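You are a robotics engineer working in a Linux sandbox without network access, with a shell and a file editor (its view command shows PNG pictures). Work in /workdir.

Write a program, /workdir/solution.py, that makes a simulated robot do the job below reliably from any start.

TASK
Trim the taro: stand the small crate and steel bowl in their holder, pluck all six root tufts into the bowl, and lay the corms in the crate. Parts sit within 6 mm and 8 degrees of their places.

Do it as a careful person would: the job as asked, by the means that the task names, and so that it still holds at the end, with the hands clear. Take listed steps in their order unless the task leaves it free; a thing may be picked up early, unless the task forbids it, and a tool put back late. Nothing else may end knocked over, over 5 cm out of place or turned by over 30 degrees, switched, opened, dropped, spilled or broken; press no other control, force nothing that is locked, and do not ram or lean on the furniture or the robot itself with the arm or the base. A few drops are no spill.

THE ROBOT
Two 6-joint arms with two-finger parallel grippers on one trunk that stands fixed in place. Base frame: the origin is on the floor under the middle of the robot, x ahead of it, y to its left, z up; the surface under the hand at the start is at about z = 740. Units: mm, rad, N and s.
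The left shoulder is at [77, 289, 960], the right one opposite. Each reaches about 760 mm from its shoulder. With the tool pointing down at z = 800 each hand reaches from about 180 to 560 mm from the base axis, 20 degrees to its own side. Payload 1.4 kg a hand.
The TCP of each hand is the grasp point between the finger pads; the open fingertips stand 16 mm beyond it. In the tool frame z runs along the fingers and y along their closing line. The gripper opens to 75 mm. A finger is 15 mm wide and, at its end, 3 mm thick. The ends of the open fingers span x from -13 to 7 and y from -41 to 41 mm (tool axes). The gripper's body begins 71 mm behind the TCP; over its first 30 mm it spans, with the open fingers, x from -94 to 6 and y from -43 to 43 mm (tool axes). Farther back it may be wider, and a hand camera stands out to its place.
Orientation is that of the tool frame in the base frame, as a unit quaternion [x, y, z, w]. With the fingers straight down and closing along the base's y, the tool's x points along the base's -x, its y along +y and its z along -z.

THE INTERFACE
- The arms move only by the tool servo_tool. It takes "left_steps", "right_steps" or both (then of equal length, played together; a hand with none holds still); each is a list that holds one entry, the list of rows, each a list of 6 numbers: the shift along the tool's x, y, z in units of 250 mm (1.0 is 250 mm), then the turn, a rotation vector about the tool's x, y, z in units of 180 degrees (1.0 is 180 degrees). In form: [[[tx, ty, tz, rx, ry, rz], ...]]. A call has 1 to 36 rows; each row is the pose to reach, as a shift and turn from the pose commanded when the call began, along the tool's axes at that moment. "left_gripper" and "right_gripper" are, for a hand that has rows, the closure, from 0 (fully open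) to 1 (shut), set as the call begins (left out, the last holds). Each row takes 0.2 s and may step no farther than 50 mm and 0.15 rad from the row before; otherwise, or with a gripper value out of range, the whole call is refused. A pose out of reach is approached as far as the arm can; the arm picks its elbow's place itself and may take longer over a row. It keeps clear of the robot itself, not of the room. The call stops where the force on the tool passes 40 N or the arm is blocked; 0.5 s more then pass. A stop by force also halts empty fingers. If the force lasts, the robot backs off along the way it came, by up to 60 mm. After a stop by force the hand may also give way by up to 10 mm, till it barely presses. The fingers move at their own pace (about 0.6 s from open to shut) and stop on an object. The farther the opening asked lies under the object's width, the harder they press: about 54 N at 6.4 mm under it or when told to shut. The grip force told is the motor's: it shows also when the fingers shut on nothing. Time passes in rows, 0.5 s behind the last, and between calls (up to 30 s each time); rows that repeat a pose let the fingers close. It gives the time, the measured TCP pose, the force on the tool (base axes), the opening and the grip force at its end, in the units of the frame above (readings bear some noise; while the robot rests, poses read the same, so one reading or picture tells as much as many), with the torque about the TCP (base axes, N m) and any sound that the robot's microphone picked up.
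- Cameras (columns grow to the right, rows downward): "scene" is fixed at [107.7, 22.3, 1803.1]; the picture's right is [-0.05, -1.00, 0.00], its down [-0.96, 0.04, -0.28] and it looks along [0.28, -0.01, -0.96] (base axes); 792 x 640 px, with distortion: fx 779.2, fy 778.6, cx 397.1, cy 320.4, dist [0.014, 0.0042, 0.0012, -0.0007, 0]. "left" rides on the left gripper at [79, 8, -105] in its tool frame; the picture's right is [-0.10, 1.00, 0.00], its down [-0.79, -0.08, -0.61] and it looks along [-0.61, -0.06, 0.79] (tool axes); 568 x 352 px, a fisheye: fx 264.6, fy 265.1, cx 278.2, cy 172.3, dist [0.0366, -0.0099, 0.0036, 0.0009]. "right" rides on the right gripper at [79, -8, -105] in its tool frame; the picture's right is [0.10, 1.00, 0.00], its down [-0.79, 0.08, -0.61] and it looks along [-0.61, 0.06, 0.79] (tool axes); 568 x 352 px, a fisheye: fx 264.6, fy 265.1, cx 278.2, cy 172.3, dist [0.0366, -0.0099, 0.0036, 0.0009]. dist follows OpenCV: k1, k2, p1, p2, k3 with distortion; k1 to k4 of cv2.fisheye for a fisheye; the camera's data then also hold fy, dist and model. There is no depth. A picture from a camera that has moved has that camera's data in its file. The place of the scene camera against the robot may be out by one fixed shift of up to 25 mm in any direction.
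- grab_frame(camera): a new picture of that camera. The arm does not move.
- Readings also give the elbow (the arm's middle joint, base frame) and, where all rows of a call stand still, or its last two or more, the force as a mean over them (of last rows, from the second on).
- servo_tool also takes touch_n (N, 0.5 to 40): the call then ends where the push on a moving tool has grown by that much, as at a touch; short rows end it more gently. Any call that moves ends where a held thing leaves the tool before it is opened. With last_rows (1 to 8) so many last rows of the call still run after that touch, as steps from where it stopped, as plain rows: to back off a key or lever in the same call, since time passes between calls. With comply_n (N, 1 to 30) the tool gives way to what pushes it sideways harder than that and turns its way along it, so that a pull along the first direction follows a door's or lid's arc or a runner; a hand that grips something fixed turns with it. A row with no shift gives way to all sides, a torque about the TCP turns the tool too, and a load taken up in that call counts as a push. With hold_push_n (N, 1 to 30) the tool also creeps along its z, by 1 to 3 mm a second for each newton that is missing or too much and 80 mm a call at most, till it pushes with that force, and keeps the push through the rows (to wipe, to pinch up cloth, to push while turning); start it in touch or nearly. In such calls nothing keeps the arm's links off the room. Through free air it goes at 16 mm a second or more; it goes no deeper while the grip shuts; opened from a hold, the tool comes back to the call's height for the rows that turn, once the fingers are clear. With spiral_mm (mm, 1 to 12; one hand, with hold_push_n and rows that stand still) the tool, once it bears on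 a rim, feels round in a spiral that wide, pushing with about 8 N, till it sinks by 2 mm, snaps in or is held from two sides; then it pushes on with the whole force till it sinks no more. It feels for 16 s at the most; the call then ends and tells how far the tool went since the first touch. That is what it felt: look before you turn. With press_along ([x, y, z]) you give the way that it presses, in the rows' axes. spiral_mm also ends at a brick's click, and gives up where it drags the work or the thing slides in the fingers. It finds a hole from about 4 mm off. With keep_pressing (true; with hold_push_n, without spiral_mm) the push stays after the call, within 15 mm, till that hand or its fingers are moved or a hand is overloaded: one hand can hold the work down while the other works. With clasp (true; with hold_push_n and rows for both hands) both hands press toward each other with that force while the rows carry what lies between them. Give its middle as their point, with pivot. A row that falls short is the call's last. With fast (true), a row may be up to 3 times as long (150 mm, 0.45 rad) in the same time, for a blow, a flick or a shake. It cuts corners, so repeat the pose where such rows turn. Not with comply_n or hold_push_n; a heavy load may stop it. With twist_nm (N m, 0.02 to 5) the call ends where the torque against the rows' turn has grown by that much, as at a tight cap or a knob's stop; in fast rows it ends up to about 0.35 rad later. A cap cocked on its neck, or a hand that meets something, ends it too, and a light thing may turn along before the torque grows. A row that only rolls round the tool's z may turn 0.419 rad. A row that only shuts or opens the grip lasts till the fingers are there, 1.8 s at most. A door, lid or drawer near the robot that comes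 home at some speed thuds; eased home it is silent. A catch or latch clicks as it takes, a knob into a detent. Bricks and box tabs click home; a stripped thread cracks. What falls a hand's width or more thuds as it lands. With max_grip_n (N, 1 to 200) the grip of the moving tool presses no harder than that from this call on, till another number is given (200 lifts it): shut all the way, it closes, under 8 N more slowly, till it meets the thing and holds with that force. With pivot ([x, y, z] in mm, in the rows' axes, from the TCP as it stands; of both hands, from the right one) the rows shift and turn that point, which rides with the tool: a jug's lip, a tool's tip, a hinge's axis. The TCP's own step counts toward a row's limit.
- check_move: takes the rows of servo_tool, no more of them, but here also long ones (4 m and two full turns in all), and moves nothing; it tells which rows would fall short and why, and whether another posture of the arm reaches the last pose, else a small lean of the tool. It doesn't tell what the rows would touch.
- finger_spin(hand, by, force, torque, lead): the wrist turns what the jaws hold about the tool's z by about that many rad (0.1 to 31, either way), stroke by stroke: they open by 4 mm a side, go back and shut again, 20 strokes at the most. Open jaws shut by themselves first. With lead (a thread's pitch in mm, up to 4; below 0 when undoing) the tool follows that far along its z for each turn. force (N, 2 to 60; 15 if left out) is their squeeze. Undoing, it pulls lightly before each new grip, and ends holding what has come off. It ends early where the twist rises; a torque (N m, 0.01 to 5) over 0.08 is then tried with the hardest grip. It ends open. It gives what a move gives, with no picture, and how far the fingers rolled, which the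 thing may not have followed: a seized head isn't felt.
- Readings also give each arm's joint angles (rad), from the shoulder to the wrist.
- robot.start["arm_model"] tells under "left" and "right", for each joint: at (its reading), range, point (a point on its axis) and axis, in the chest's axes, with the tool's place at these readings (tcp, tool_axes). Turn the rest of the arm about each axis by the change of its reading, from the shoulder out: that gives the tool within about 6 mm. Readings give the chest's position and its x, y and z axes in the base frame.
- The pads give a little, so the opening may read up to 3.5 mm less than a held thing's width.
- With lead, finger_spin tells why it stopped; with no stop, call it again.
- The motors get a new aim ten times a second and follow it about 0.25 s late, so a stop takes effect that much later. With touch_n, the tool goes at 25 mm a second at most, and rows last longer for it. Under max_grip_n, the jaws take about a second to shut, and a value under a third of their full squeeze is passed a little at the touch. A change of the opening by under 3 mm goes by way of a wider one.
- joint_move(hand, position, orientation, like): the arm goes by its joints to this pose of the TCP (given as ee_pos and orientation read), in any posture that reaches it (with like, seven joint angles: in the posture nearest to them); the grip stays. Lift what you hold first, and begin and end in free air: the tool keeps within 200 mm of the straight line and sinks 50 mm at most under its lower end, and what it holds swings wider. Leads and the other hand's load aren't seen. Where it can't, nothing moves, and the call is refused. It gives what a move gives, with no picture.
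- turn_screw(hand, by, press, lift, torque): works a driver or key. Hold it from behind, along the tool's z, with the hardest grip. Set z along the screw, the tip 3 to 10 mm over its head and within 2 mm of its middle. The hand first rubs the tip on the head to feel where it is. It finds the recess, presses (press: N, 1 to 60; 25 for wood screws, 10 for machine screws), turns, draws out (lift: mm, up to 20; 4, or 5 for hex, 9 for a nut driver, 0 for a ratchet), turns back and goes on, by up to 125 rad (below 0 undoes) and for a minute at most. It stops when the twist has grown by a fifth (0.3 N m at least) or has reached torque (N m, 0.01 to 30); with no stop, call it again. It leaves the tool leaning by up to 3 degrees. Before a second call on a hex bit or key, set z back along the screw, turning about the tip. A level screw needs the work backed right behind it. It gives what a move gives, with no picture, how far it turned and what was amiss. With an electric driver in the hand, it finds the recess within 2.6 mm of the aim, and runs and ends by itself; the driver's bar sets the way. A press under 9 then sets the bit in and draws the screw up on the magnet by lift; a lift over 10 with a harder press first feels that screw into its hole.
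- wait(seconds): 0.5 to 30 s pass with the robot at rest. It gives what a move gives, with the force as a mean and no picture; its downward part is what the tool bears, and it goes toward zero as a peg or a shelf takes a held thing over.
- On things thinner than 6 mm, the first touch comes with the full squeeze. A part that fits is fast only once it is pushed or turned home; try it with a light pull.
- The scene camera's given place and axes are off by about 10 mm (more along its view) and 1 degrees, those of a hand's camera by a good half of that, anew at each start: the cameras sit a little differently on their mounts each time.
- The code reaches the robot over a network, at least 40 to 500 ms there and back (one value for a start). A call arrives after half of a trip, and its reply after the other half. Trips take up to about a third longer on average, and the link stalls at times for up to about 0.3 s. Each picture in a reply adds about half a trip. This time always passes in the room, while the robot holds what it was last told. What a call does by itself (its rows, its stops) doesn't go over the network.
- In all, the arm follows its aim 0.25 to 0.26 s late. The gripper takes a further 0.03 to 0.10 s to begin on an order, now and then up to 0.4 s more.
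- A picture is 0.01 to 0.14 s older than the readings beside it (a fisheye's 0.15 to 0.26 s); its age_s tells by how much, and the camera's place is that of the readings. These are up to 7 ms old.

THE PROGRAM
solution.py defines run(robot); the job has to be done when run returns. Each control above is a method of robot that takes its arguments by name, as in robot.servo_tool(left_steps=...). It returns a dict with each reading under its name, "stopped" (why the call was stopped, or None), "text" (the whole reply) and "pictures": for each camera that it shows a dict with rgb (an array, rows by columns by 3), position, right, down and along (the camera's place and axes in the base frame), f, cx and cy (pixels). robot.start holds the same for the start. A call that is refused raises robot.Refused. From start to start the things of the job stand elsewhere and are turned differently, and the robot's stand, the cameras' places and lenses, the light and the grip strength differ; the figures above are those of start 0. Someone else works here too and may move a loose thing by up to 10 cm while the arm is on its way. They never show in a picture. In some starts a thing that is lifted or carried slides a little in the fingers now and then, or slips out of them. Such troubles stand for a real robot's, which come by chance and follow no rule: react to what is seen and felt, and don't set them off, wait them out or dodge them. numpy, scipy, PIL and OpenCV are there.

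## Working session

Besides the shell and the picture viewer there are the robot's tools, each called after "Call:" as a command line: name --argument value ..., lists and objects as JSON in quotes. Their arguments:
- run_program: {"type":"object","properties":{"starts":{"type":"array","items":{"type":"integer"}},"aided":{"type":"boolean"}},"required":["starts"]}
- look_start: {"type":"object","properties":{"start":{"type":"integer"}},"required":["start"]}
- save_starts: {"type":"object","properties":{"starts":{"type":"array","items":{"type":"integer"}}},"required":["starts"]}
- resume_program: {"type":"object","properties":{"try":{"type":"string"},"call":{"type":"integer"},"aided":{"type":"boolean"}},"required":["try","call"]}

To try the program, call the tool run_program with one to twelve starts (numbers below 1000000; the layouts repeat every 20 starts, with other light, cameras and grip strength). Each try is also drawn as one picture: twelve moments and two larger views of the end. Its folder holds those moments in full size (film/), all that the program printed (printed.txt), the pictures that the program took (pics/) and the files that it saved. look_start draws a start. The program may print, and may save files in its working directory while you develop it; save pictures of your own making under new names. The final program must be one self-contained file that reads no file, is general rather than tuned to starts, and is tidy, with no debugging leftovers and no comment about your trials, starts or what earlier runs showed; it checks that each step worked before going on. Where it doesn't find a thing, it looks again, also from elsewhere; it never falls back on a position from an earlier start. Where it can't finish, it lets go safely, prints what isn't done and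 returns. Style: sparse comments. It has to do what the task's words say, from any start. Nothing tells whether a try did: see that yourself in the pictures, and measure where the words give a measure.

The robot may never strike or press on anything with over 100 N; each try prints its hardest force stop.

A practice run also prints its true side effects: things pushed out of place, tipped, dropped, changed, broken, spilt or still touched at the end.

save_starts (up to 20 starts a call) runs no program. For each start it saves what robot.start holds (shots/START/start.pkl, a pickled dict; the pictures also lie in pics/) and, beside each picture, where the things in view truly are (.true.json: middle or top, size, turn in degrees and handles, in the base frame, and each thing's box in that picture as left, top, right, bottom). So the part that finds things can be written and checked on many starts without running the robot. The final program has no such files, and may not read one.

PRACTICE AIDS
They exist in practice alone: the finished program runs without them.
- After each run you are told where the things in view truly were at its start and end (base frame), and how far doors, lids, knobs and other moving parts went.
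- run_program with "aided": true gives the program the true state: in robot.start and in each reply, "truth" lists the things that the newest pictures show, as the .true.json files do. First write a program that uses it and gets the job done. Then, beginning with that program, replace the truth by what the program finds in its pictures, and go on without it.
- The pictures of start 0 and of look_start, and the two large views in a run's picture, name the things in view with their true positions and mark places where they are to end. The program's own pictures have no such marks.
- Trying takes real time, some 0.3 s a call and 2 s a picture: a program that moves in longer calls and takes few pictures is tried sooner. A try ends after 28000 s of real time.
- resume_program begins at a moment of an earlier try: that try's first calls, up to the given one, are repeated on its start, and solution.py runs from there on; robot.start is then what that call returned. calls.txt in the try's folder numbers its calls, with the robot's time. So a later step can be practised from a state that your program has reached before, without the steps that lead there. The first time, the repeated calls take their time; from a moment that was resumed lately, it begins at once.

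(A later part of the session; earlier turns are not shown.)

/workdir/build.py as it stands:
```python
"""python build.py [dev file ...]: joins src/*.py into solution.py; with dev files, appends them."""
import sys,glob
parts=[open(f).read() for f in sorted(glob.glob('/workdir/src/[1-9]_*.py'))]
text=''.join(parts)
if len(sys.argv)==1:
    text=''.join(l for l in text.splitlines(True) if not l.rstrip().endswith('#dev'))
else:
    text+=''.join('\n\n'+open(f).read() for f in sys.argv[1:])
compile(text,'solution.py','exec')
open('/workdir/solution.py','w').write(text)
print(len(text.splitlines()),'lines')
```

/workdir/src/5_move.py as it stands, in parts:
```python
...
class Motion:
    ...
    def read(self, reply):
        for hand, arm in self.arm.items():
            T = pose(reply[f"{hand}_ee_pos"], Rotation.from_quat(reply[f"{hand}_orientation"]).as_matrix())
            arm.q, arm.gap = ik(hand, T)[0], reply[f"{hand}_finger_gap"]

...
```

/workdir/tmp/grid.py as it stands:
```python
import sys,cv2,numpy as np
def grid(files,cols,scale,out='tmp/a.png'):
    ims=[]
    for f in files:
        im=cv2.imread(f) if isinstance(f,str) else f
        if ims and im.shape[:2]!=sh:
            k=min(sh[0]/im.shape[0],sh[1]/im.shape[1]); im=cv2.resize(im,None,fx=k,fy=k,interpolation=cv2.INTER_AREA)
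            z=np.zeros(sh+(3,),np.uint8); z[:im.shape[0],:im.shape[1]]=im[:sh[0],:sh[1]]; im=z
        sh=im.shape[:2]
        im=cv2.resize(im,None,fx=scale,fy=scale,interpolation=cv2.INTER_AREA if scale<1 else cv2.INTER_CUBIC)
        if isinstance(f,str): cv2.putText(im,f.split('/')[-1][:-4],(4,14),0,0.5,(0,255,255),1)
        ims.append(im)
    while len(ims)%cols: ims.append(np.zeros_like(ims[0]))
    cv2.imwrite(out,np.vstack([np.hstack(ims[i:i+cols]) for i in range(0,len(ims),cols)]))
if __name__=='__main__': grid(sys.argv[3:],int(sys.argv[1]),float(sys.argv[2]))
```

```bash
cd /workdir
grep -v "try " runs/005_start0/dev.txt | cut -c1-330 | sed 's/array//g' | head -75
```

```text
[39 66s] gauge [ 1.87 -4.58  0.    0.    0.    0.01] ([np.float64(-262.2334932734755), -550, 0], [np.float64(-263.19239149948163), 550, 0]) [3, 1, 3, 2, 0, 2, 1, 2, 4, 0, 2, 1, 1, 0, 0, 0, 1, 0] {'left': ([-0.  ,  0.  , -0.  , -0.01, -0.02, -0.02]), 'right': ([-0.01,  0.03, -0.04,  0.05, -0.01,  0.06])}
[41 78s] tuft grip 0.2467642605202322 18.825756125727054
[43 82s] settle 1.0966911350099975
[44 82s] [('root t', [337.0, 179.0, 796.0], -31.0, 22), ('root t', [329.0, 43.0, 791.0], 15.0, 21), ('root t', [349.0, -27.0, 793.0], 2.0, 7), ('root t', [343.0, -122.0, 786.0], 5.0, 22), ('root t', [308.0, -187.0, 794.0], -175.0, 5), ('root t', [329.0, -273.0, 789.0], 47.0, 28)]
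[49 88s] slide err [ 2.51  2.91  1.87 -0.01  0.01  0.01] settle 0.463697099330411
[49 88s] at tuft ('l', 74.9, 0.0, [0.2, 0.8, 0.0], ([225.61, 438.77, 992.48]), ([-2.71, -1.34, -0.73])) ('r', 50.0, 0.0, [-2.4, -1.6, 1.2], ([ 345.6 , -124.31,  792.91]), ([ 1.23, -0.37, -0.72]))
[51 92s] shut ('l', 74.9, 0.0, [1.9, -0.3, 0.1], ([225.61, 438.77, 992.58]), ([-2.71, -1.34, -0.83])) ('r', 0.0, 9.2, [-0.4, -0.5, 0.9], ([ 348.1 , -125.17,  793.98]), ([-1.27,  0.33, -1.72]))
[52 94s] lifted ('l', 74.9, 0.0, [0.7, -0.8, -0.2], ([225.6 , 438.77, 992.68]), ([-2.71, -1.34, -0.93])) ('r', 0.0, 9.7, [-1.8, -0.4, -2.6], ([ 346.99, -124.84,  852.36]), ([2.56, 1.74, 6.14]))
[53 94s] [('taro c', [332.0, 169.0, 761.0], -31.0, 22), ('root t', [337.0, 179.0, 796.0], -31.0, 22), ('taro c', [327.0, 54.0, 760.0], 15.0, 21), ('root t', [329.0, 43.0, 791.0], 15.0, 21), ('taro c', [350.0, -28.0, 759.0], 2.0, 7), ('root t', [349.0, -27.0, 793.0], 2.0, 7), ('taro c', [354.0, -119.0, 757.0], -3.0, 46), ('root t
[53 94s] meet 1.3983877259426194 8.812799115547145 [400.  20. 860.] 1.4 1.3 0.0 0.5 0.0 3.141592653589793 [ 0.5   0.53  2.27 -0.81  0.72 -0.32] [ 0.11  1.    1.25  1.26  0.37 -0.31]
[54 99s] there ('l', 74.9, 0.0, [1.1, -0.2, -0.3], ([225.59, 438.87, 992.77]), ([-2.71, -1.44, -1.03])) ('r', 0.0, 9.5, [0.9, 0.3, 1.7], ([396.48,  18.86, 860.8 ]), ([-1.95,  0.77, -5.93]))
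[55 99s] [('taro c', [332.0, 169.0, 761.0], -31.0, 22), ('root t', [337.0, 179.0, 796.0], -31.0, 22), ('taro c', [327.0, 54.0, 760.0], 15.0, 21), ('root t', [329.0, 43.0, 791.0], 15.0, 21), ('taro c', [350.0, -28.0, 759.0], 2.0, 7), ('root t', [349.0, -27.0, 793.0], 2.0, 7), ('taro c', [354.0, -119.0, 757.0], -3.0, 46), ('root t
[58 103s] [('taro c', [332.0, 169.0, 761.0], -31.0, 22), ('root t', [337.0, 179.0, 796.0], -31.0, 22), ('taro c', [327.0, 54.0, 760.0], 15.0, 21), ('root t', [329.0, 43.0, 791.0], 15.0, 21), ('taro c', [350.0, -28.0, 759.0], 2.0, 7), ('root t', [349.0, -27.0, 793.0], 2.0, 7), ('taro c', [354.0, -119.0, 757.0], -3.0, 46), ('root 
[58 103s] model corm [400.05  56.66 854.38]
[63 109s] slide err [-1.2   4.23 -3.14 -0.01  0.   -0.  ] settle 3.829678029762709
[63 109s] at corm ('l', 74.9, 0.1, [-4.8, -0.4, 2.1], ([398.17,  58.04, 852.78]), ([-0.17, -0.09, -2.79])) ('r', 0.0, 9.3, [0.0, -0.9, 1.6], ([396.07,  18.51, 859.52]), ([-1.55,  1.07, -4.73]))
[66 111s] left shut ('l', 2.8, 54.3, [-1.9, -1.4, 2.0], ([395.64,  53.15, 859.88]), ([ 1.63,  3.61, -9.99])) ('r', 0.0, 9.8, [1.7, 1.8, -0.4], ([394.04,  17.67, 853.6 ]), ([0.75, 2.07, 1.17]))
[68 111s] [('taro c', [332.0, 169.0, 761.0], -31.0, 22), ('root t', [337.0, 179.0, 796.0], -31.0, 22), ('taro c', [327.0, 54.0, 760.0], 15.0, 21), ('root t', [329.0, 43.0, 791.0], 15.0, 21), ('taro c', [350.0, -28.0, 759.0], 2.0, 7), ('root t', [349.0, -27.0, 793.0], 2.0, 7), ('taro c', [354.0, -119.0, 757.0], -3.0, 46), ('root 
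[69 112s] pull 1 ('l', 2.8, 54.1, [-1.0, -1.7, 1.4], ([395.04,  52.35, 859.58]), ([ 2.23,  4.41, -9.69])) ('r', 0.0, 9.1, [2.7, 4.0, -2.3], ([392.73,  17.89, 853.02]), ([-0.32, -2.42,  2.59]))
[70 113s] pull 2 ('l', 2.8, 53.7, [-1.8, -4.4, 1.4], ([393.18,  49.55, 859.26]), ([ 4.13,  7.21, -9.39])) ('r', 0.0, 8.8, [4.1, 5.6, -3.0], ([390.58,  14.29, 852.76]), ([ 0.71, -4.62,  3.92]))
[71 114s] pull 3 ('l', 2.4, 54.2, [-1.9, -5.1, 1.9], ([391.69,  47.24, 860.92]), ([  5.63,   9.51, -11.09])) ('r', 0.0, 9.3, [3.4, 7.5, -3.0], ([389.19,  11.4 , 854.5 ]), ([ 1.14, -7.41,  3.45]))
[72 115s] pull 4 ('l', 2.4, 54.0, [-2.2, -6.3, 1.8], ([389.44,  43.68, 863.24]), ([  7.93,  13.01, -13.49])) ('r', 0.0, 9.6, [4.1, 10.1, -3.5], ([387.16,   7.43, 857.64]), ([ 2.08, -9.21,  1.47]))
[73 116s] pull 5 ('l', 2.4, 54.3, [-2.7, -7.0, 2.1], ([388.74,  42.07, 864.81]), ([  8.63,  14.61, -15.09])) ('r', 0.0, 9.0, [4.1, 12.6, -5.4], ([386.15,   5.13, 859.34]), ([  1.91, -12.7 ,   0.8 ]))
[74 116s] pull 6 ('l', 2.4, 53.4, [-2.7, -8.1, 2.3], ([387.07,  39.42, 866.96]), ([ 10.33,  17.21, -17.29])) ('r', 0.0, 9.4, [3.7, 10.9, -4.4], ([384.45,   2.23, 861.65]), ([  2.44, -15.6 ,  -0.47]))
[75 117s] pull 7 ('l', 2.4, 53.7, [-1.6, -9.4, 1.5], ([385.49,  36.89, 868.71]), ([ 11.93,  19.71, -19.09])) ('r', 0.0, 9.5, [4.2, 13.0, -5.1], ([382.88,  -1.15, 863.44]), ([  2.87, -17.99,  -1.25]))
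[76 118s] pull 8 ('l', 2.1, 54.5, [-3.4, -9.9, 2.2], ([383.71,  33.75, 871.05]), ([ 13.73,  22.81, -21.49])) ('r', 0.0, 9.3, [4.4, 16.0, -3.7], ([380.9 ,  -4.83, 866.3 ]), ([  3.7 , -20.09,  -3.12]))
[77 119s] pull 9 ('l', 2.1, 53.3, [-2.9, -13.3, 3.2], ([381.95,  31.  , 872.7 ]), ([ 15.53,  25.51, -23.19])) ('r', 0.0, 9.3, [6.7, 17.3, -8.0], ([379.19,  -8.11, 868.3 ]), ([  4.24, -22.58,  -4.09]))
[78 120s] pull 10 ('l', 1.4, 53.7, [-2.8, -13.7, 4.0], ([380.27,  28.09, 874.56]), ([ 17.23,  28.41, -25.09])) ('r', 0.0, 9.0, [4.6, 18.6, -5.5], ([377.58, -11.64, 869.51]), ([  4.77, -24.88,  -4.27]))
[79 120s] pull 11 ('l', 0.0, 41.3, [-0.2, 0.8, 1.5], ([399.89,  58.32, 857.66]), ([-1.57,  0.01, -7.69])) ('r', 0.0, 9.5, [3.7, 1.7, -2.4], ([385.18, -44.81, 864.28]), ([-2.3 ,  0.83,  2.06]))
[81 120s] [('taro c', [332.0, 169.0, 761.0], -31.0, 22), ('root t', [337.0, 179.0, 796.0], -31.0, 22), ('taro c', [327.0, 54.0, 760.0], 15.0, 21), ('root t', [329.0, 43.0, 791.0], 15.0, 21), ('taro c', [350.0, -28.0, 759.0], 2.0, 7), ('root t', [349.0, -27.0, 793.0], 2.0, 7), ('taro c', [354.0, -119.0, 757.0], -3.0, 46), ('root 
[85 128s] [('root t', [337.0, 179.0, 796.0], -31.0, 22), ('root t', [329.0, 43.0, 791.0], 15.0, 21), ('root t', [349.0, -27.0, 793.0], 2.0, 7), ('root t', [353.0, -144.0, 776.0], -3.0, 46), ('root t', [308.0, -187.0, 794.0], -175.0, 5), ('root t', [329.0, -273.0, 789.0], 47.0, 28)]
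[91 138s] [471.7   60.64 768.  ]
[91 138s] [('taro c', [332.0, 169.0, 761.0], -31.0, 22), ('taro c', [327.0, 54.0, 760.0], 15.0, 21), ('taro c', [350.0, -28.0, 759.0], 2.0, 7), ('taro c', [354.0, -119.0, 757.0], -3.0, 46), ('taro c', [305.0, -191.0, 760.0], -175.0, 5), ('taro c', [340.0, -282.0, 759.0], 47.0, 28)]
[94 145s] tuft grip 0.09350560021577417 8.185111359011751
[99 152s] settle 2.7764322665513044
[100 152s] [('root t', [337.0, 179.0, 796.0], -31.0, 22), ('root t', [329.0, 43.0, 791.0], 15.0, 21), ('root t', [349.0, -27.0, 793.0], 2.0, 7), ('root t', [353.0, -144.0, 776.0], -3.0, 46), ('root t', [308.0, -187.0, 794.0], -175.0, 5), ('root t', [329.0, -273.0, 789.0], 47.0, 28)]
[102 155s] slide err [ 1.69 -2.39 -1.69  0.   -0.    0.  ] settle 0.5340272941696655
[102 155s] at tuft ('l', 74.5, 0.0, [1.8, 0.6, 0.8], ([220.23, 438.25, 984.64]), ([ 0.57, -0.57,  1.19])) ('r', 49.7, 0.0, [0.2, 0.0, 1.7], ([ 313.32, -186.96,  800.69]), ([-4.88, -0.41, -4.84]))
[104 157s] shut ('l', 74.5, 0.1, [2.1, 1.5, 0.8], ([220.11, 438.25, 984.55]), ([ 0.67, -0.57,  1.29])) ('r', 23.8, 26.2, [-0.4, -0.2, 0.4], ([ 312.62, -187.75,  799.45]), ([-4.08,  0.29, -3.64]))
[105 159s] lifted ('l', 74.5, 0.0, [2.3, 2.1, 1.0], ([220.11, 438.25, 984.55]), ([ 0.67, -0.57,  1.29])) ('r', 23.8, 26.3, [-1.6, -0.7, -1.5], ([ 313.64, -188.21,  856.74]), ([2.06, 2.23, 7.34]))
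[106 159s] [('taro c', [332.0, 169.0, 761.0], -31.0, 22), ('root t', [337.0, 179.0, 796.0], -31.0, 22), ('taro c', [327.0, 54.0, 760.0], 15.0, 21), ('root t', [329.0, 43.0, 791.0], 15.0, 21), ('taro c', [350.0, -28.0, 759.0], 2.0, 7), ('root t', [349.0, -27.0, 793.0], 2.0, 7), ('taro c', [354.0, -119.0, 757.0], -3.0, 46), ('root
[106 159s] meet 2.3351370712988 11.89106704257244 [400.  20. 860.] 1.4 1.3 -0.5 -0.5 0.3 0.0 [ 0.54  0.51  2.35 -0.89  0.75 -0.8 ] [ 0.11  0.83  1.51  0.97  0.31 -0.68]
[107 165s] there ('l', 74.5, 0.0, [1.9, 1.2, 1.2], ([219.8 , 438.16, 984.5 ]), ([ 0.97, -0.47,  1.39])) ('r', 23.8, 26.0, [0.8, 0.2, 2.0], ([396.4 ,  19.48, 858.84]), ([-2.23,  2.26, -2.45]))
[108 165s] [('taro c', [332.0, 169.0, 761.0], -31.0, 22), ('root t', [337.0, 179.0, 796.0], -31.0, 22), ('taro c', [327.0, 54.0, 760.0], 15.0, 21), ('root t', [329.0, 43.0, 791.0], 15.0, 21), ('taro c', [350.0, -28.0, 759.0], 2.0, 7), ('root t', [349.0, -27.0, 793.0], 2.0, 7), ('taro c', [354.0, -119.0, 757.0], -3.0, 46), ('root
[111 170s] [('taro c', [332.0, 169.0, 761.0], -31.0, 22), ('root t', [337.0, 179.0, 796.0], -31.0, 22), ('taro c', [327.0, 54.0, 760.0], 15.0, 21), ('root t', [329.0, 43.0, 791.0], 15.0, 21), ('taro c', [350.0, -28.0, 759.0], 2.0, 7), ('root t', [349.0, -27.0, 793.0], 2.0, 7), ('taro c', [354.0, -119.0, 757.0], -3.0, 46), ('root
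[111 170s] model corm [401.08  56.47 848.03]
[113 173s] slide err [ 3.61  1.97 -1.42 -0.   -0.   -0.01] settle 1.0514941912048872
[113 173s] at corm ('l', 74.5, 0.0, [-2.3, 0.4, -1.7], ([402.1 ,  56.49, 848.91]), ([ 4.88, -2.77,  7.  ])) ('r', 23.8, 25.6, [-0.2, 0.9, 1.0], ([396.24,  19.18, 858.13]), ([-2.03,  2.56, -1.75]))
[116 175s] left shut ('l', 44.1, 25.7, [-3.9, 1.1, -0.1], ([403.43,  56.27, 850.14]), ([ 3.58, -2.57,  5.8 ])) ('r', 23.8, 26.0, [0.1, -1.6, 2.3], ([396.6 ,  18.02, 857.78]), ([-2.43,  3.66, -1.45]))
[118 175s] [('taro c', [332.0, 169.0, 761.0], -31.0, 22), ('root t', [337.0, 179.0, 796.0], -31.0, 22), ('taro c', [327.0, 54.0, 760.0], 15.0, 21), ('root t', [329.0, 43.0, 791.0], 15.0, 21), ('taro c', [350.0, -28.0, 759.0], 2.0, 7), ('root t', [349.0, -27.0, 793.0], 2.0, 7), ('taro c', [354.0, -119.0, 757.0], -3.0, 46), ('root
[119 177s] pull 1 ('l', 43.8, 30.5, [-3.6, -1.1, -0.6], ([401.97,  57.13, 850.87]), ([ 4.78, -3.37,  5.1 ])) ('r', 23.8, 25.6, [-1.1, 0.6, -0.8], ([394.42,  18.09, 858.07]), ([-1.3 ,  1.96, -1.78]))
[120 178s] SOUND heard pop
[120 178s] pull 2 ('l', 43.4, 28.7, [-2.7, 0.1, 0.2], ([402.07,  57.05, 850.96]), ([ 4.68, -3.27,  5.  ])) ('r', 23.8, 25.7, [-2.7, -0.1, 1.1], ([393.9 ,  15.4 , 857.84]), ([-0.46,  2.26, -1.42]))
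[121 178s] pull 3 ('l', 43.4, 28.4, [-1.3, -0.1, 0.4], ([402.09,  57.06, 850.91]), ([ 4.68, -3.27,  5.  ])) ('r', 23.8, 25.8, [-1.8, 0.2, -0.4], ([392.27,  14.84, 857.06]), ([ 0.47,  1.56, -0.56]))
[122 179s] pull 4 ('l', 43.4, 27.7, [-2.0, -0.8, 0.0], ([402.19,  56.96, 850.91]), ([ 4.58, -3.17,  5.  ])) ('r', 23.8, 26.3, [-3.1, -0.4, 0.7], ([391.93,  13.17, 858.14]), ([ 0.7 ,  1.26, -1.4 ]))
[123 180s] pull 5 ('l', 43.4, 28.3, [-2.1, 0.0, -0.3], ([402.19,  56.86, 851.01]), ([ 4.58, -3.07,  4.9 ])) ('r', 23.8, 26.2, [-1.5, -1.7, 1.4], ([392.24,  12.21, 859.83]), ([-0.27,  0.86, -2.73]))
[124 181s] pull 6 ('l', 43.4, 28.1, [-2.3, 0.5, -1.2], ([402.19,  56.86, 851.01]), ([ 4.58, -3.07,  4.9 ])) ('r', 23.8, 26.6, [-2.6, -0.5, 1.0], ([390.75,  10.93, 859.65]), ([ 0.86,  0.46, -2.37]))
[125 182s] pull 7 ('l', 43.4, 28.4, [-2.1, -0.9, 0.1], ([402.29,  56.76, 851.11]), ([ 4.48, -2.97,  4.8 ])) ('r', 23.8, 25.7, [-3.4, -1.8, 1.0], ([391.73,   9.42, 860.38]), ([-0.31, -0.04, -2.91]))
[126 182s] pull 8 ('l', 43.4, 28.1, [-2.5, -0.2, -0.3], ([402.28,  56.74, 851.15]), ([ 4.48, -2.97,  4.8 ])) ('r', 23.8, 25.9, [-3.0, -1.7, 0.3], ([392.2 ,   6.31, 860.06]), ([-0.77,  0.66, -2.55]))
[127 183s] pull 9 ('l', 43.4, 28.1, [-1.6, -0.6, 0.1], ([402.38,  56.64, 851.15]), ([ 4.38, -2.87,  4.8 ])) ('r', 23.8, 26.6, [-1.0, -0.7, 0.6], ([391.64,   4.07, 860.57]), ([-0.44,  0.66, -3.08]))
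[128 184s] pull 10 ('l', 43.4, 27.4, [-3.3, 0.3, 0.7], ([402.38,  56.64, 851.25]), ([ 4.38, -2.87,  4.7 ])) ('r', 23.8, 26.0, [-0.3, -0.6, -0.8], ([391.36,   1.45, 859.89]), ([-0.31,  1.15, -2.22]))
[129 185s] pull 11 ('l', 43.4, 27.7, [-0.9, 1.2, 0.2], ([402.47,  56.12, 851.36]), ([ 4.28, -2.37,  4.6 ])) ('r', 23.8, 26.0, [-2.5, -0.4, 1.5], ([389.89,   0.71, 859.91]), ([ 0.12,  0.65, -2.06]))
[130 186s] pull 12 ('l', 43.4, 27.8, [-1.6, -0.3, 0.4], ([402.57,  56.12, 851.36]), ([ 4.18, -2.37,  4.6 ])) ('r', 23.8, 26.3, [-1.0, -0.7, 1.9], ([388.91,  -0.66, 859.86]), ([ 0.55,  0.25, -1.8 ]))
[131 187s] pull 13 ('l', 43.4, 27.6, [-2.0, 0.3, -0.1], ([402.56,  56.01, 851.46]), ([ 4.18, -2.27,  4.5 ])) ('r', 23.8, 26.5, [-2.1, -1.4, 1.2], ([387.87,  -3.09, 859.59]), ([ 1.19,  0.75, -1.23]))
[132 188s] pull 14 ('l', 43.4, 28.1, [-2.5, -0.1, 0.4], ([402.56,  56.01, 851.46]), ([ 4.18, -2.27,  4.5 ])) ('r', 23.8, 26.1, [-2.9, -1.0, 2.4], ([389.18,  -5.02, 861.21]), ([-0.28,  0.45, -2.57]))
[134 188s] [('taro c', [332.0, 169.0, 761.0], -31.0, 22), ('root t', [337.0, 179.0, 796.0], -31.0, 22), ('taro c', [327.0, 54.0, 760.0], 15.0, 21), ('root t', [329.0, 43.0, 791.0], 15.0, 21), ('taro c', [350.0, -28.0, 759.0], 2.0, 7), ('root t', [349.0, -27.0, 793.0], 2.0, 7), ('taro c', [354.0, -119.0, 757.0], -3.0, 46), ('root
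[138 194s] [('root t', [337.0, 179.0, 796.0], -31.0, 22), ('root t', [329.0, 43.0, 791.0], 15.0, 21), ('root t', [349.0, -27.0, 793.0], 2.0, 7), ('root t', [353.0, -144.0, 776.0], -3.0, 46), ('root t', [549.0, -372.0, 756.0], 20.0, 180), ('root t', [329.0, -273.0, 789.0], 47.0, 28)]
[144 205s] [470.79  -9.35 768.  ]
[144 205s] [('taro c', [332.0, 169.0, 761.0], -31.0, 22), ('taro c', [327.0, 54.0, 760.0], 15.0, 21), ('taro c', [350.0, -28.0, 759.0], 2.0, 7), ('taro c', [354.0, -119.0, 757.0], -3.0, 46), ('taro c', [468.0, -6.0, 765.0], 140.0, 142), ('taro c', [340.0, -282.0, 759.0], 47.0, 28)]
[147 213s] tuft grip 0.09426433426783669 0.8185111359011643
[151 220s] settle 1.006476871815818
[152 220s] [('root t', [337.0, 179.0, 796.0], -31.0, 22), ('root t', [329.0, 43.0, 791.0], 15.0, 21), ('root t', [349.0, -27.0, 793.0], 2.0, 7), ('root t', [353.0, -144.0, 776.0], -3.0, 46), ('root t', [549.0, -372.0, 756.0], 20.0, 180), ('root t', [329.0, -273.0, 789.0], 47.0, 28)]
[153 221s] slide err [ 0.38 -0.37 -0.67  0.01 -0.    0.  ] settle 0.8559280892016293
[153 221s] at tuft ('l', 74.9, 0.0, [2.1, 1.5, 1.6], ([227.58, 439.39, 984.12]), ([-3.78, -0.37,  1.17])) ('r', 49.7, 0.2, [0.9, 2.7, 0.7], ([351.47, -27.43, 800.68]), ([-0.76, -2.44, -6.19]))
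[155 223s] shut ('l', 74.9, 0.0, [1.6, 1.0, 1.0], ([227.48, 439.3 , 984.12]), ([-3.68, -0.27,  1.17])) ('r', 25.5, 53.2, [-1.0, -0.7, 1.9], ([350.98, -27.96, 799.02]), ([-0.26, -1.84, -4.59]))
```

View /workdir/runs/005_start0/film.png

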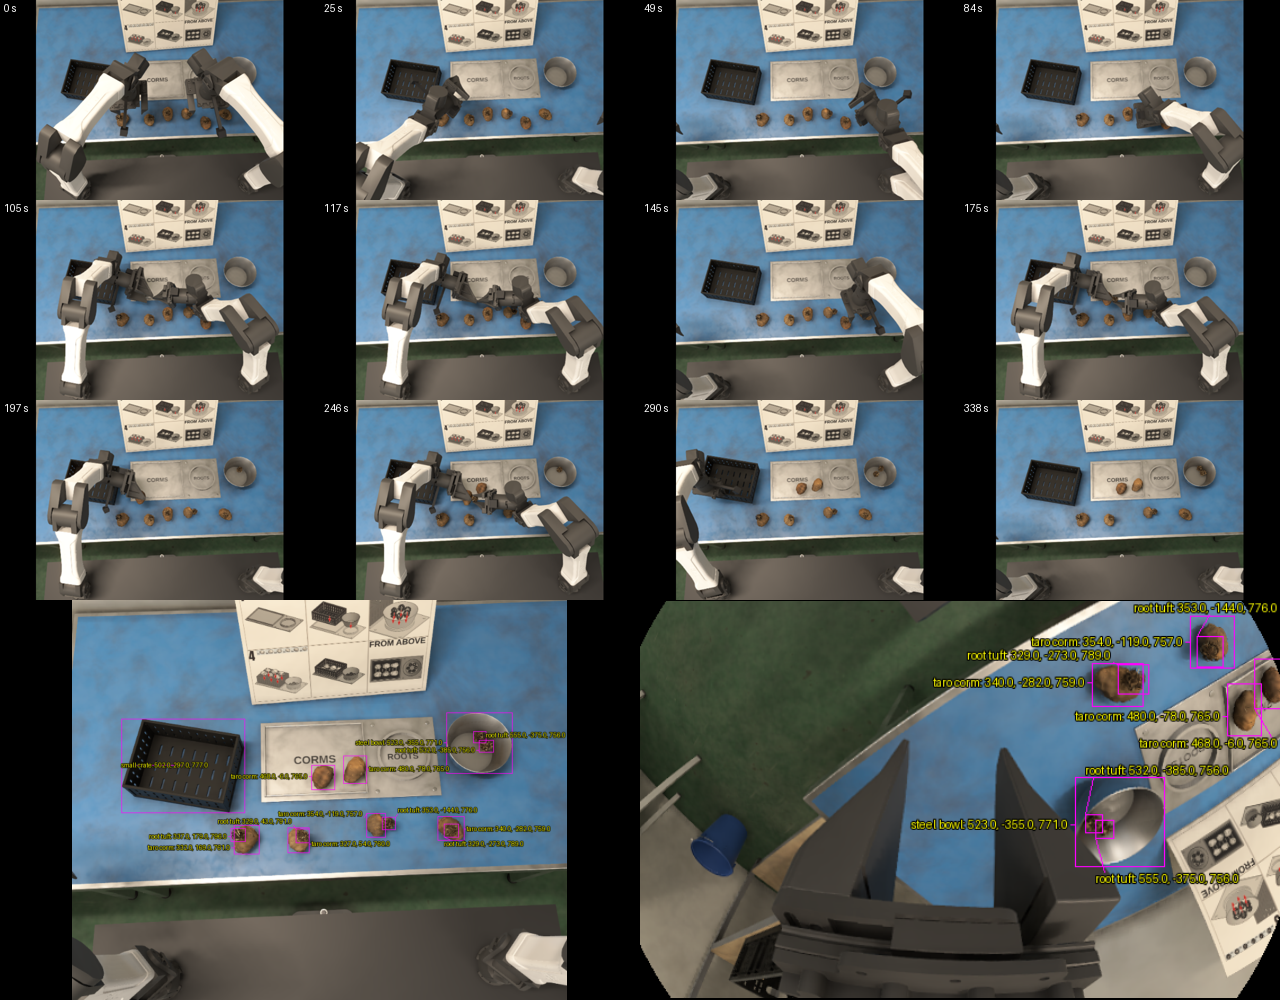

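```bash
cd /workdir; for s in 0 1 7 10; do echo == $s; python - <<EOF
import re
L=open('runs/005_start$s/dev.txt').read().replace('array','').splitlines()
for i,l in enumerate(L):
    if 'SOUND' in l: print(l, '| before:', re.sub(r'\(\[[^\]]*\]\), ','',L[i-1])[:170])
    elif 'STOP' in l: print(l[:200])
    elif re.search(r'\] (left shut|shut|lifted|settled|down)',l): print(l.split(' (')[0], re.findall(r"\('(.)', ([\d.]+), ([\d.]+)",l), end='; ')
    elif 'settle ' in l: print('settle %.1f'%float(l.split()[-1]),end='; ')
    elif re.search(r'\] (left|right) \d',l): print('\n',l[:80])
    elif re.search(r"\] \[\('(small|steel)",l): print([x for x in re.findall(r"\[([\d., -]+)\], ([-\d.]+), (\d+)",l)],end=' ')
print()
EOF
done; cd runs/005_start0/pics; ls | sed -n 43,56p | grep png | tr '\n' ' '
```

```text
== 0
settle 1.1; settle 0.5; [51 92s] shut [('l', '74.9', '0.0'), ('r', '0.0', '9.2')]; [52 94s] lifted [('l', '74.9', '0.0'), ('r', '0.0', '9.7')]; settle 3.8; [66 111s] left shut [('l', '2.8', '54.3'), ('r', '0.0', '9.8')]; settle 2.8; settle 0.5; [104 157s] shut [('l', '74.5', '0.1'), ('r', '23.8', '26.2')]; [105 159s] lifted [('l', '74.5', '0.0'), ('r', '23.8', '26.3')]; settle 1.1; [116 175s] left shut [('l', '44.1', '25.7'), ('r', '23.8', '26.0')]; [120 178s] SOUND heard pop | before: [119 177s] pull 1 ('l', 43.8, 30.5, [-3.6, -1.1, -0.6], ([ 4.78, -3.37,  5.1 ])) ('r', 23.8, 25.6, [-1.1, 0.6, -0.8], ([-1.3 ,  1.96, -1.78]))
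settle 1.0; settle 0.9; [155 223s] shut [('l', '74.9', '0.0'), ('r', '25.5', '53.2')]; [156 225s] lifted [('l', '74.9', '0.0'), ('r', '25.5', '54.1')]; settle 0.7; [173 246s] left shut [('l', '40.2', '53.6'), ('r', '25.2', '54.1')]; [178 249s] SOUND heard pop | before: [177 248s] pull 2 ('l', 40.2, 53.3, [-1.7, -2.7, 1.1], ([ 3.8 ,  2.08, -3.65])) ('r', 25.2, 53.9, [3.0, 6.7, -5.2], ([ 0.15, -4.22,  3.06]))

 [195 275s] left 2.8395756892874418 -1.1102230246251565e-16 0.0
[('506.0, 299.0, 777.0', '-102.0', '0'), ('521.0, -358.0, 771.0', '123.0', '0')] [206 287s] shut [('l', '5.6', '53.7'), ('r', '50.4', '0.1')]; [('506.0, 299.0, 778.0', '-102.0', '0'), ('521.0, -358.0, 771.0', '123.0', '0')] [208 289s] lifted [('l', '5.6', '53.5'), ('r', '50.4', '0.2')]; [('496.0, 297.0, 807.0', '-102.0', '2'), ('521.0, -358.0, 771.0', '123.0', '0')] settle 1.5; [213 293s] settled [('l', '5.6', '54.2'), ('r', '50.4', '0.0')]; [('505.0, 299.0, 816.0', '-102.0', '1'), ('521.0, -358.0, 771.0', '123.0', '0')] [('505.0, 299.0, 815.0', '-102.0', '1'), ('521.0, -358.0, 771.0', '123.0', '0')] [217 300s] down [('l', '5.6', '53.8'), ('r', '50.4', '0.1')]; [('502.0, 297.0, 777.0', '-102.0', '0'), ('521.0, -358.0, 771.0', '123.0', '0')] 
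 [221 306s] right 1.4029170586138906 -0.30000000000000004 24.522409156416934
[('502.0, 297.0, 777.0', '-102.0', '0'), ('521.0, -358.0, 771.0', '123.0', '0')] [231 317s] shut [('l', '39.5', '0.0'), ('r', '4.2', '54.2')]; [('502.0, 297.0, 777.0', '-102.0', '0'), ('524.0, -356.0, 773.0', '127.0', '2')] [233 319s] lifted [('l', '39.5', '0.0'), ('r', '4.2', '53.9')]; [('502.0, 297.0, 777.0', '-102.0', '0'), ('521.0, -355.0, 803.0', '127.0', '1')] settle 2.4; [238 324s] settled [('l', '39.5', '0.1'), ('r', '4.2', '54.2')]; [('502.0, 297.0, 777.0', '-102.0', '0'), ('527.0, -355.0, 812.0', '127.0', '1')] [('502.0, 297.0, 777.0', '-102.0', '0'), ('528.0, -355.0, 812.0', '127.0', '1')] [242 331s] down [('l', '39.5', '0.1'), ('r', '4.2', '54.1')]; [('502.0, 297.0, 777.0', '-102.0', '0'), ('523.0, -355.0, 771.0', '127.0', '0')] 
== 1
settle 2.6; settle 1.1; [50 101s] shut [('l', '75.0', '0.1'), ('r', '24.4', '12.2')]; [51 102s] lifted [('l', '75.0', '0.0'), ('r', '24.4', '11.9')]; settle 2.8; [68 126s] left shut [('l', '36.1', '52.1'), ('r', '24.1', '11.1')]; [71 128s] SOUND heard pop | before: [70 126s] [('taro c', [404.0, 132.0, 761.0], -3.0, 22), ('root t', [403.0, 143.0, 796.0], -3.0, 22), ('taro c', [377.0, 54.0, 760.0], 15.0, 21), ('root t', [379.0, 43.0, 
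[81 141s] SOUND heard thud | before: [78 133s] [('taro c', [404.0, 132.0, 761.0], -3.0, 22), ('root t', [403.0, 143.0, 796.0], -3.0, 22), ('taro c', [377.0, 54.0, 760.0], 15.0, 21), ('root t', [379.0, 43.0, 
settle 1.5; settle 1.0; [102 176s] shut [('l', '75.0', '0.1'), ('r', '25.5', '30.3')]; [103 178s] lifted [('l', '75.0', '0.0'), ('r', '25.5', '30.5')]; settle 0.9; [116 202s] left shut [('l', '42.1', '28.6'), ('r', '25.3', '29.4')]; [125 210s] SOUND heard pop | before: [124 209s] pull 6 ('l', 41.9, 26.7, [0.7, -1.4, 0.5], ([2.61, 2.15, 6.22])) ('r', 25.3, 29.2, [1.6, 4.0, -0.3], ([ 1.64, -4.5 ,  1.99]))
[137 224s] SOUND heard thud | before: [134 218s] [('taro c', [404.0, 132.0, 761.0], -3.0, 22), ('root t', [403.0, 143.0, 796.0], -3.0, 22), ('taro c', [377.0, 54.0, 760.0], 15.0, 21), ('root t', [379.0, 43.0,
settle 4.0; settle 1.2; [159 260s] shut [('l', '74.8', '0.1'), ('r', '24.1', '51.9')]; [160 262s] lifted [('l', '74.8', '0.2'), ('r', '24.1', '51.7')]; settle 1.1; [172 285s] left shut [('l', '38.2', '51.9'), ('r', '24.1', '51.5')]; [176 288s] SOUND heard pop | before: [175 287s] pull 1 ('l', 38.2, 50.9, [2.9, 1.0, -0.1], ([ 0.24, -3.08,  4.29])) ('r', 24.1, 52.1, [1.7, 1.8, -1.1], ([-1.42,  1.58,  3.01]))

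 [195 321s] left 2.8398290911335553 -1.1102230246251565e-16 0.0
[('526.0, 324.0, 777.0', '93.0', '0'), ('644.0, -346.0, 771.0', '-33.0', '0')] [207 338s] shut [('l', '5.7', '52.0'), ('r', '50.1', '0.0')]; [('525.0, 324.0, 778.0', '93.0', '0'), ('644.0, -346.0, 771.0', '-33.0', '0')] [209 340s] lifted [('l', '5.7', '51.7'), ('r', '50.1', '0.0')]; [('517.0, 325.0, 809.0', '93.0', '2'), ('644.0, -346.0, 771.0', '-33.0', '0')] settle 1.7; [214 345s] settled [('l', '5.7', '52.1'), ('r', '50.1', '0.0')]; [('523.0, 324.0, 818.0', '93.0', '0'), ('644.0, -346.0, 771.0', '-33.0', '0')] [('524.0, 324.0, 818.0', '93.0', '0'), ('644.0, -346.0, 771.0', '-33.0', '0')] [218 353s] down [('l', '5.7', '51.9'), ('r', '50.1', '0.1')]; [('523.0, 324.0, 777.0', '93.0', '0'), ('644.0, -346.0, 771.0', '-33.0', '0')] 
 [222 361s] right 1.4128791468755344 -0.30000000000000004 24.522409156416934
[('523.0, 324.0, 777.0', '93.0', '0'), ('644.0, -346.0, 771.0', '-33.0', '0')] [231 374s] shut [('l', '39.8', '0.1'), ('r', '2.5', '52.7')]; [('523.0, 324.0, 777.0', '93.0', '0'), ('646.0, -343.0, 772.0', '-31.0', '1')] [233 376s] lifted [('l', '39.8', '0.0'), ('r', '2.5', '52.0')]; [('523.0, 324.0, 777.0', '93.0', '0'), ('634.0, -343.0, 795.0', '-31.0', '4')] settle 0.8; [237 380s] settled [('l', '39.8', '0.1'), ('r', '2.5', '51.8')]; [('523.0, 324.0, 777.0', '93.0', '0'), ('644.0, -343.0, 811.0', '-31.0', '1')] [('523.0, 324.0, 777.0', '93.0', '0'), ('644.0, -344.0, 811.0', '-31.0', '1')] [241 388s] down [('l', '39.8', '0.1'), ('r', '2.5', '51.6')]; [('523.0, 324.0, 777.0', '93.0', '0'), ('643.0, -343.0, 771.0', '-31.0', '0')] 
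== 7
settle 0.8; settle 0.7; [51 91s] shut [('l', '75.0', '0.0'), ('r', '25.2', '10.7')]; [52 93s] lifted [('l', '75.0', '0.1'), ('r', '25.2', '10.7')]; settle 1.1; [63 107s] SOUND heard pop | before: [60 105s] at corm ('l', 75.0, 0.0, [1.0, 0.0, -0.3], ([ 0.45, -2.08,  5.58])) ('r', 25.2, 10.5, [0.0, 0.3, 0.9], ([-0.16, -0.08, -1.58]))
[63 107s] left shut [('l', '35.5', '52.4'), ('r', '24.8', '10.1')]; [69 110s] SOUND heard pop | before: [68 110s] pull 3 ('l', 35.5, 52.8, [-1.3, -2.1, -0.3], ([5.85, 3.42, 4.78])) ('r', 25.0, 10.4, [1.6, 3.4, -0.4], ([ 0.79, -7.33,  0.67]))
settle 1.0; settle 0.8; [97 149s] shut [('l', '75.0', '0.1'), ('r', '25.8', '26.3')]; [98 151s] lifted [('l', '75.0', '0.0'), ('r', '25.8', '26.6')]; settle 1.2; [113 174s] left shut [('l', '41.8', '31.2'), ('r', '25.8', '26.4')]; [119 178s] SOUND heard pop | before: [118 177s] pull 3 ('l', 41.8, 30.4, [-1.2, -1.2, 0.8], ([ 0.44, -0.33,  4.01])) ('r', 25.8, 26.3, [-1.8, 1.7, -1.0], ([ 3.1 , -2.31,  3.36]))
settle 1.1; settle 0.8; [150 218s] shut [('l', '74.6', '0.1'), ('r', '25.3', '54.1')]; [151 220s] lifted [('l', '74.6', '0.1'), ('r', '25.3', '53.8')]; settle 4.2; [168 240s] left shut [('l', '38.4', '53.9'), ('r', '25.3', '54.0')]; [174 244s] SOUND heard pop | before: [173 243s] pull 3 ('l', 38.4, 53.6, [0.3, -1.7, -0.4], ([-0.85,  1.02, -2.3 ])) ('r', 25.3, 54.2, [2.8, 2.3, -2.1], ([-0.62, -4.74,  3.77]))

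 [191 270s] left 2.862129955900512 -1.1102230246251565e-16 0.0
[('522.0, 288.0, 777.0', '-137.0', '0'), ('536.0, -518.0, 771.0', '172.0', '0')] [203 282s] shut [('l', '5.8', '54.1'), ('r', '50.2', '0.2')]; [('523.0, 287.0, 778.0', '-137.0', '0'), ('536.0, -518.0, 771.0', '172.0', '0')] [205 283s] lifted [('l', '5.8', '53.4'), ('r', '50.2', '0.2')]; [('518.0, 287.0, 806.0', '-137.0', '1'), ('536.0, -518.0, 771.0', '172.0', '0')] settle 1.1; [209 287s] settled [('l', '5.8', '53.8'), ('r', '50.2', '0.0')]; [('521.0, 288.0, 815.0', '-137.0', '0'), ('536.0, -518.0, 771.0', '172.0', '0')] [('521.0, 288.0, 815.0', '-137.0', '0'), ('536.0, -518.0, 771.0', '172.0', '0')] [213 294s] down [('l', '5.8', '54.0'), ('r', '50.2', '0.1')]; [('520.0, 288.0, 777.0', '-137.0', '0'), ('536.0, -518.0, 771.0', '172.0', '0')] 
 [217 299s] right 1.402718194736409 -0.30000000000000004 24.522409156416934
[('520.0, 288.0, 777.0', '-137.0', '0'), ('536.0, -518.0, 771.0', '172.0', '0')] [229 312s] shut [('l', '39.8', '0.1'), ('r', '2.6', '53.6')]; [('520.0, 288.0, 777.0', '-137.0', '0'), ('539.0, -514.0, 772.0', '176.0', '1')] [231 313s] lifted [('l', '39.8', '0.0'), ('r', '2.6', '53.9')]; [('520.0, 288.0, 777.0', '-137.0', '0'), ('534.0, -510.0, 800.0', '176.0', '3')] settle 3.2; [236 317s] settled [('l', '39.8', '0.0'), ('r', '2.6', '54.2')]; [('520.0, 288.0, 777.0', '-137.0', '0'), ('541.0, -514.0, 814.0', '176.0', '1')] [('520.0, 288.0, 777.0', '-137.0', '0'), ('542.0, -514.0, 814.0', '176.0', '1')] [240 324s] down [('l', '39.8', '0.0'), ('r', '2.6', '53.7')]; [('520.0, 288.0, 777.0', '-137.0', '0'), ('538.0, -512.0, 771.0', '176.0', '0')] 
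== 10
settle 1.0; settle 0.8; [47 89s] shut [('l', '74.9', '0.1'), ('r', '24.2', '13.8')]; [48 91s] lifted [('l', '74.9', '0.0'), ('r', '24.2', '13.9')]; settle 1.1; [59 107s] SOUND heard pop | before: [56 105s] at corm ('l', 74.9, 0.1, [2.2, 0.2, 0.4], ([-2.35,  2.22, -5.44])) ('r', 24.2, 13.5, [-2.6, 0.1, 0.4], ([2.72, 0.44, 1.25]))
[59 107s] left shut [('l', '38.2', '54.9'), ('r', '24.2', '13.2')]; [62 108s] SOUND heard snap | before: [61 107s] [('taro c', [519.0, 198.0, 761.0], -15.0, 22), ('root t', [520.0, 209.0, 796.0], -15.0, 22), ('taro c', [427.0, 54.0, 760.0], 15.0, 21), ('root t', [429.0, 43.0
[64 110s] SOUND heard pop | before: [63 109s] pull 2 ('l', 38.2, 54.6, [1.3, -1.1, 0.7], ([-1.25,  2.42, -4.94])) ('r', 23.9, 12.8, [2.9, 5.0, -3.7], ([ 2.54, -7.49,  2.64]))
settle 0.9; settle 1.0; [89 142s] shut [('l', '74.9', '0.0'), ('r', '24.7', '25.7')]; [90 144s] lifted [('l', '74.9', '0.1'), ('r', '24.7', '26.5')]; settle 1.4; [107 165s] left shut [('l', '39.5', '26.1'), ('r', '24.7', '26.5')]; [118 173s] SOUND heard pop | before: [117 172s] pull 8 ('l', 39.3, 26.6, [-0.9, -2.1, 0.0], ([6.  , 3.03, 8.37])) ('r', 24.4, 26.6, [4.1, 3.1, -1.9], ([ 0.06, -3.55,  8.49]))
settle 0.9; settle 1.1; [149 213s] shut [('l', '74.9', '0.0'), ('r', '25.2', '54.9')]; [150 215s] lifted [('l', '74.9', '0.0'), ('r', '25.2', '54.7')]; settle 0.7; [165 236s] left shut [('l', '40.8', '53.8'), ('r', '25.2', '55.5')]; [171 240s] SOUND heard pop | before: [170 239s] pull 3 ('l', 40.8, 54.5, [0.7, -3.1, -0.6], ([-0.61,  3.46, -0.06])) ('r', 25.0, 55.4, [2.0, 6.4, -2.5], ([  1.15, -11.89,   1.26]))

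 [186 263s] left 4.046331095512018 -1.1102230246251565e-16 0.0
[('657.0, 372.0, 777.0', '-84.0', '0'), ('627.0, -356.0, 771.0', '-158.0', '0')] [199 278s] shut [('l', '5.7', '54.8'), ('r', '49.9', '0.1')]; [('654.0, 371.0, 778.0', '-84.0', '0'), ('627.0, -356.0, 771.0', '-158.0', '0')] [201 280s] lifted [('l', '5.7', '54.9'), ('r', '49.9', '0.2')]; [('649.0, 369.0, 805.0', '-84.0', '1'), ('627.0, -356.0, 771.0', '-158.0', '0')] settle 14.0; [206 284s] settled [('l', '5.7', '54.9'), ('r', '49.9', '0.2')]; [('658.0, 371.0, 804.0', '-84.0', '0'), ('627.0, -356.0, 771.0', '-158.0', '0')] [('658.0, 371.0, 805.0', '-84.0', '0'), ('627.0, -356.0, 771.0', '-158.0', '0')] [210 291s] down [('l', '5.7', '55.4'), ('r', '49.9', '0.0')]; [('658.0, 372.0, 777.0', '-84.0', '0'), ('627.0, -356.0, 771.0', '-158.0', '0')] 
 [214 298s] right 1.4051618699184352 0.29999999999999993 24.522409156416924
[('658.0, 372.0, 777.0', '-84.0', '0'), ('627.0, -356.0, 771.0', '-158.0', '0')] [227 311s] shut [('l', '39.5', '0.0'), ('r', '2.6', '54.0')]; [('658.0, 372.0, 777.0', '-84.0', '0'), ('628.0, -358.0, 773.0', '-160.0', '2')] [229 312s] lifted [('l', '39.5', '0.1'), ('r', '2.6', '54.8')]; [('658.0, 372.0, 777.0', '-84.0', '0'), ('617.0, -357.0, 797.0', '-160.0', '3')] settle 0.9; [234 317s] settled [('l', '39.5', '0.1'), ('r', '2.6', '54.9')]; [('658.0, 372.0, 777.0', '-84.0', '0'), ('625.0, -360.0, 810.0', '-161.0', '2')] [('658.0, 372.0, 777.0', '-84.0', '0'), ('625.0, -360.0, 810.0', '-161.0', '2')] [238 324s] down [('l', '39.5', '0.1'), ('r', '2.6', '55.1')]; [('658.0, 372.0, 777.0', '-84.0', '0'), ('626.0, -360.0, 771.0', '-160.0', '0')] 
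050_right.png 053_right.png 060_right.png 064_right.png 067_right.png 070_left.png 077_left.png 
```

```bash
cd /workdir; python - <<'EOF'
import pickle,glob,sys
sys.path.insert(0,'tmp')
from grid import grid
for s in (7,10,1):
    D=pickle.load(open(f'runs/005_start{s}/log.pkl','rb'))
    print([(i+1,r['heard']) for i,(n,k,r) in enumerate(D['log']) if 'heard' in r])
D=pickle.load(open('runs/005_start0/log.pkl','rb'))
for i in (40,43,49,52):
    print(i+1,D['log'][i][0],[(t['centre'],t['yaw'],t['tilt']) for t in D['log'][i][2]['truth'] if abs(t['centre'][1]+125)<30])
P='runs/005_start0/pics/'
grid([P+n+'.png' for n in('044_right','050_right','053_right','102_right' if 0 else '103_right','108_right','111_left','114_left','115_right','117_right')],3,.8)
EOF
```

```text
[(63, 'pop'), (69, 'pop'), (119, 'pop'), (174, 'pop')]
[(59, 'pop'), (62, 'snap'), (64, 'pop'), (118, 'pop'), (171, 'pop')]
[(71, 'pop'), (81, 'thud'), (125, 'pop'), (137, 'thud'), (176, 'pop')]
41 grab_frame [([349.0, -110.0, 758.0], 5.0, 22), ([343.0, -122.0, 786.0], 5.0, 22)]
44 grab_frame [([349.0, -110.0, 758.0], 5.0, 22), ([343.0, -122.0, 786.0], 5.0, 22)]
50 grab_frame [([349.0, -110.0, 758.0], 5.0, 22), ([343.0, -122.0, 786.0], 5.0, 22)]
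53 grab_frame [([354.0, -119.0, 757.0], -3.0, 46), ([353.0, -144.0, 776.0], -3.0, 46)][ WARN:0@0.059] global loadsave.cpp:275 findDecoder imread_('runs/005_start0/pics/044_right.png'): can't open/read file: check file path/integrity
Traceback (most recent call last):
  File "<stdin>", line 11, in <module>
  File "/workdir/tmp/grid.py", line 9, in grid
    sh=im.shape[:2]
       ^^^^^^^^
AttributeError: 'NoneType' object has no attribute 'shape'
```

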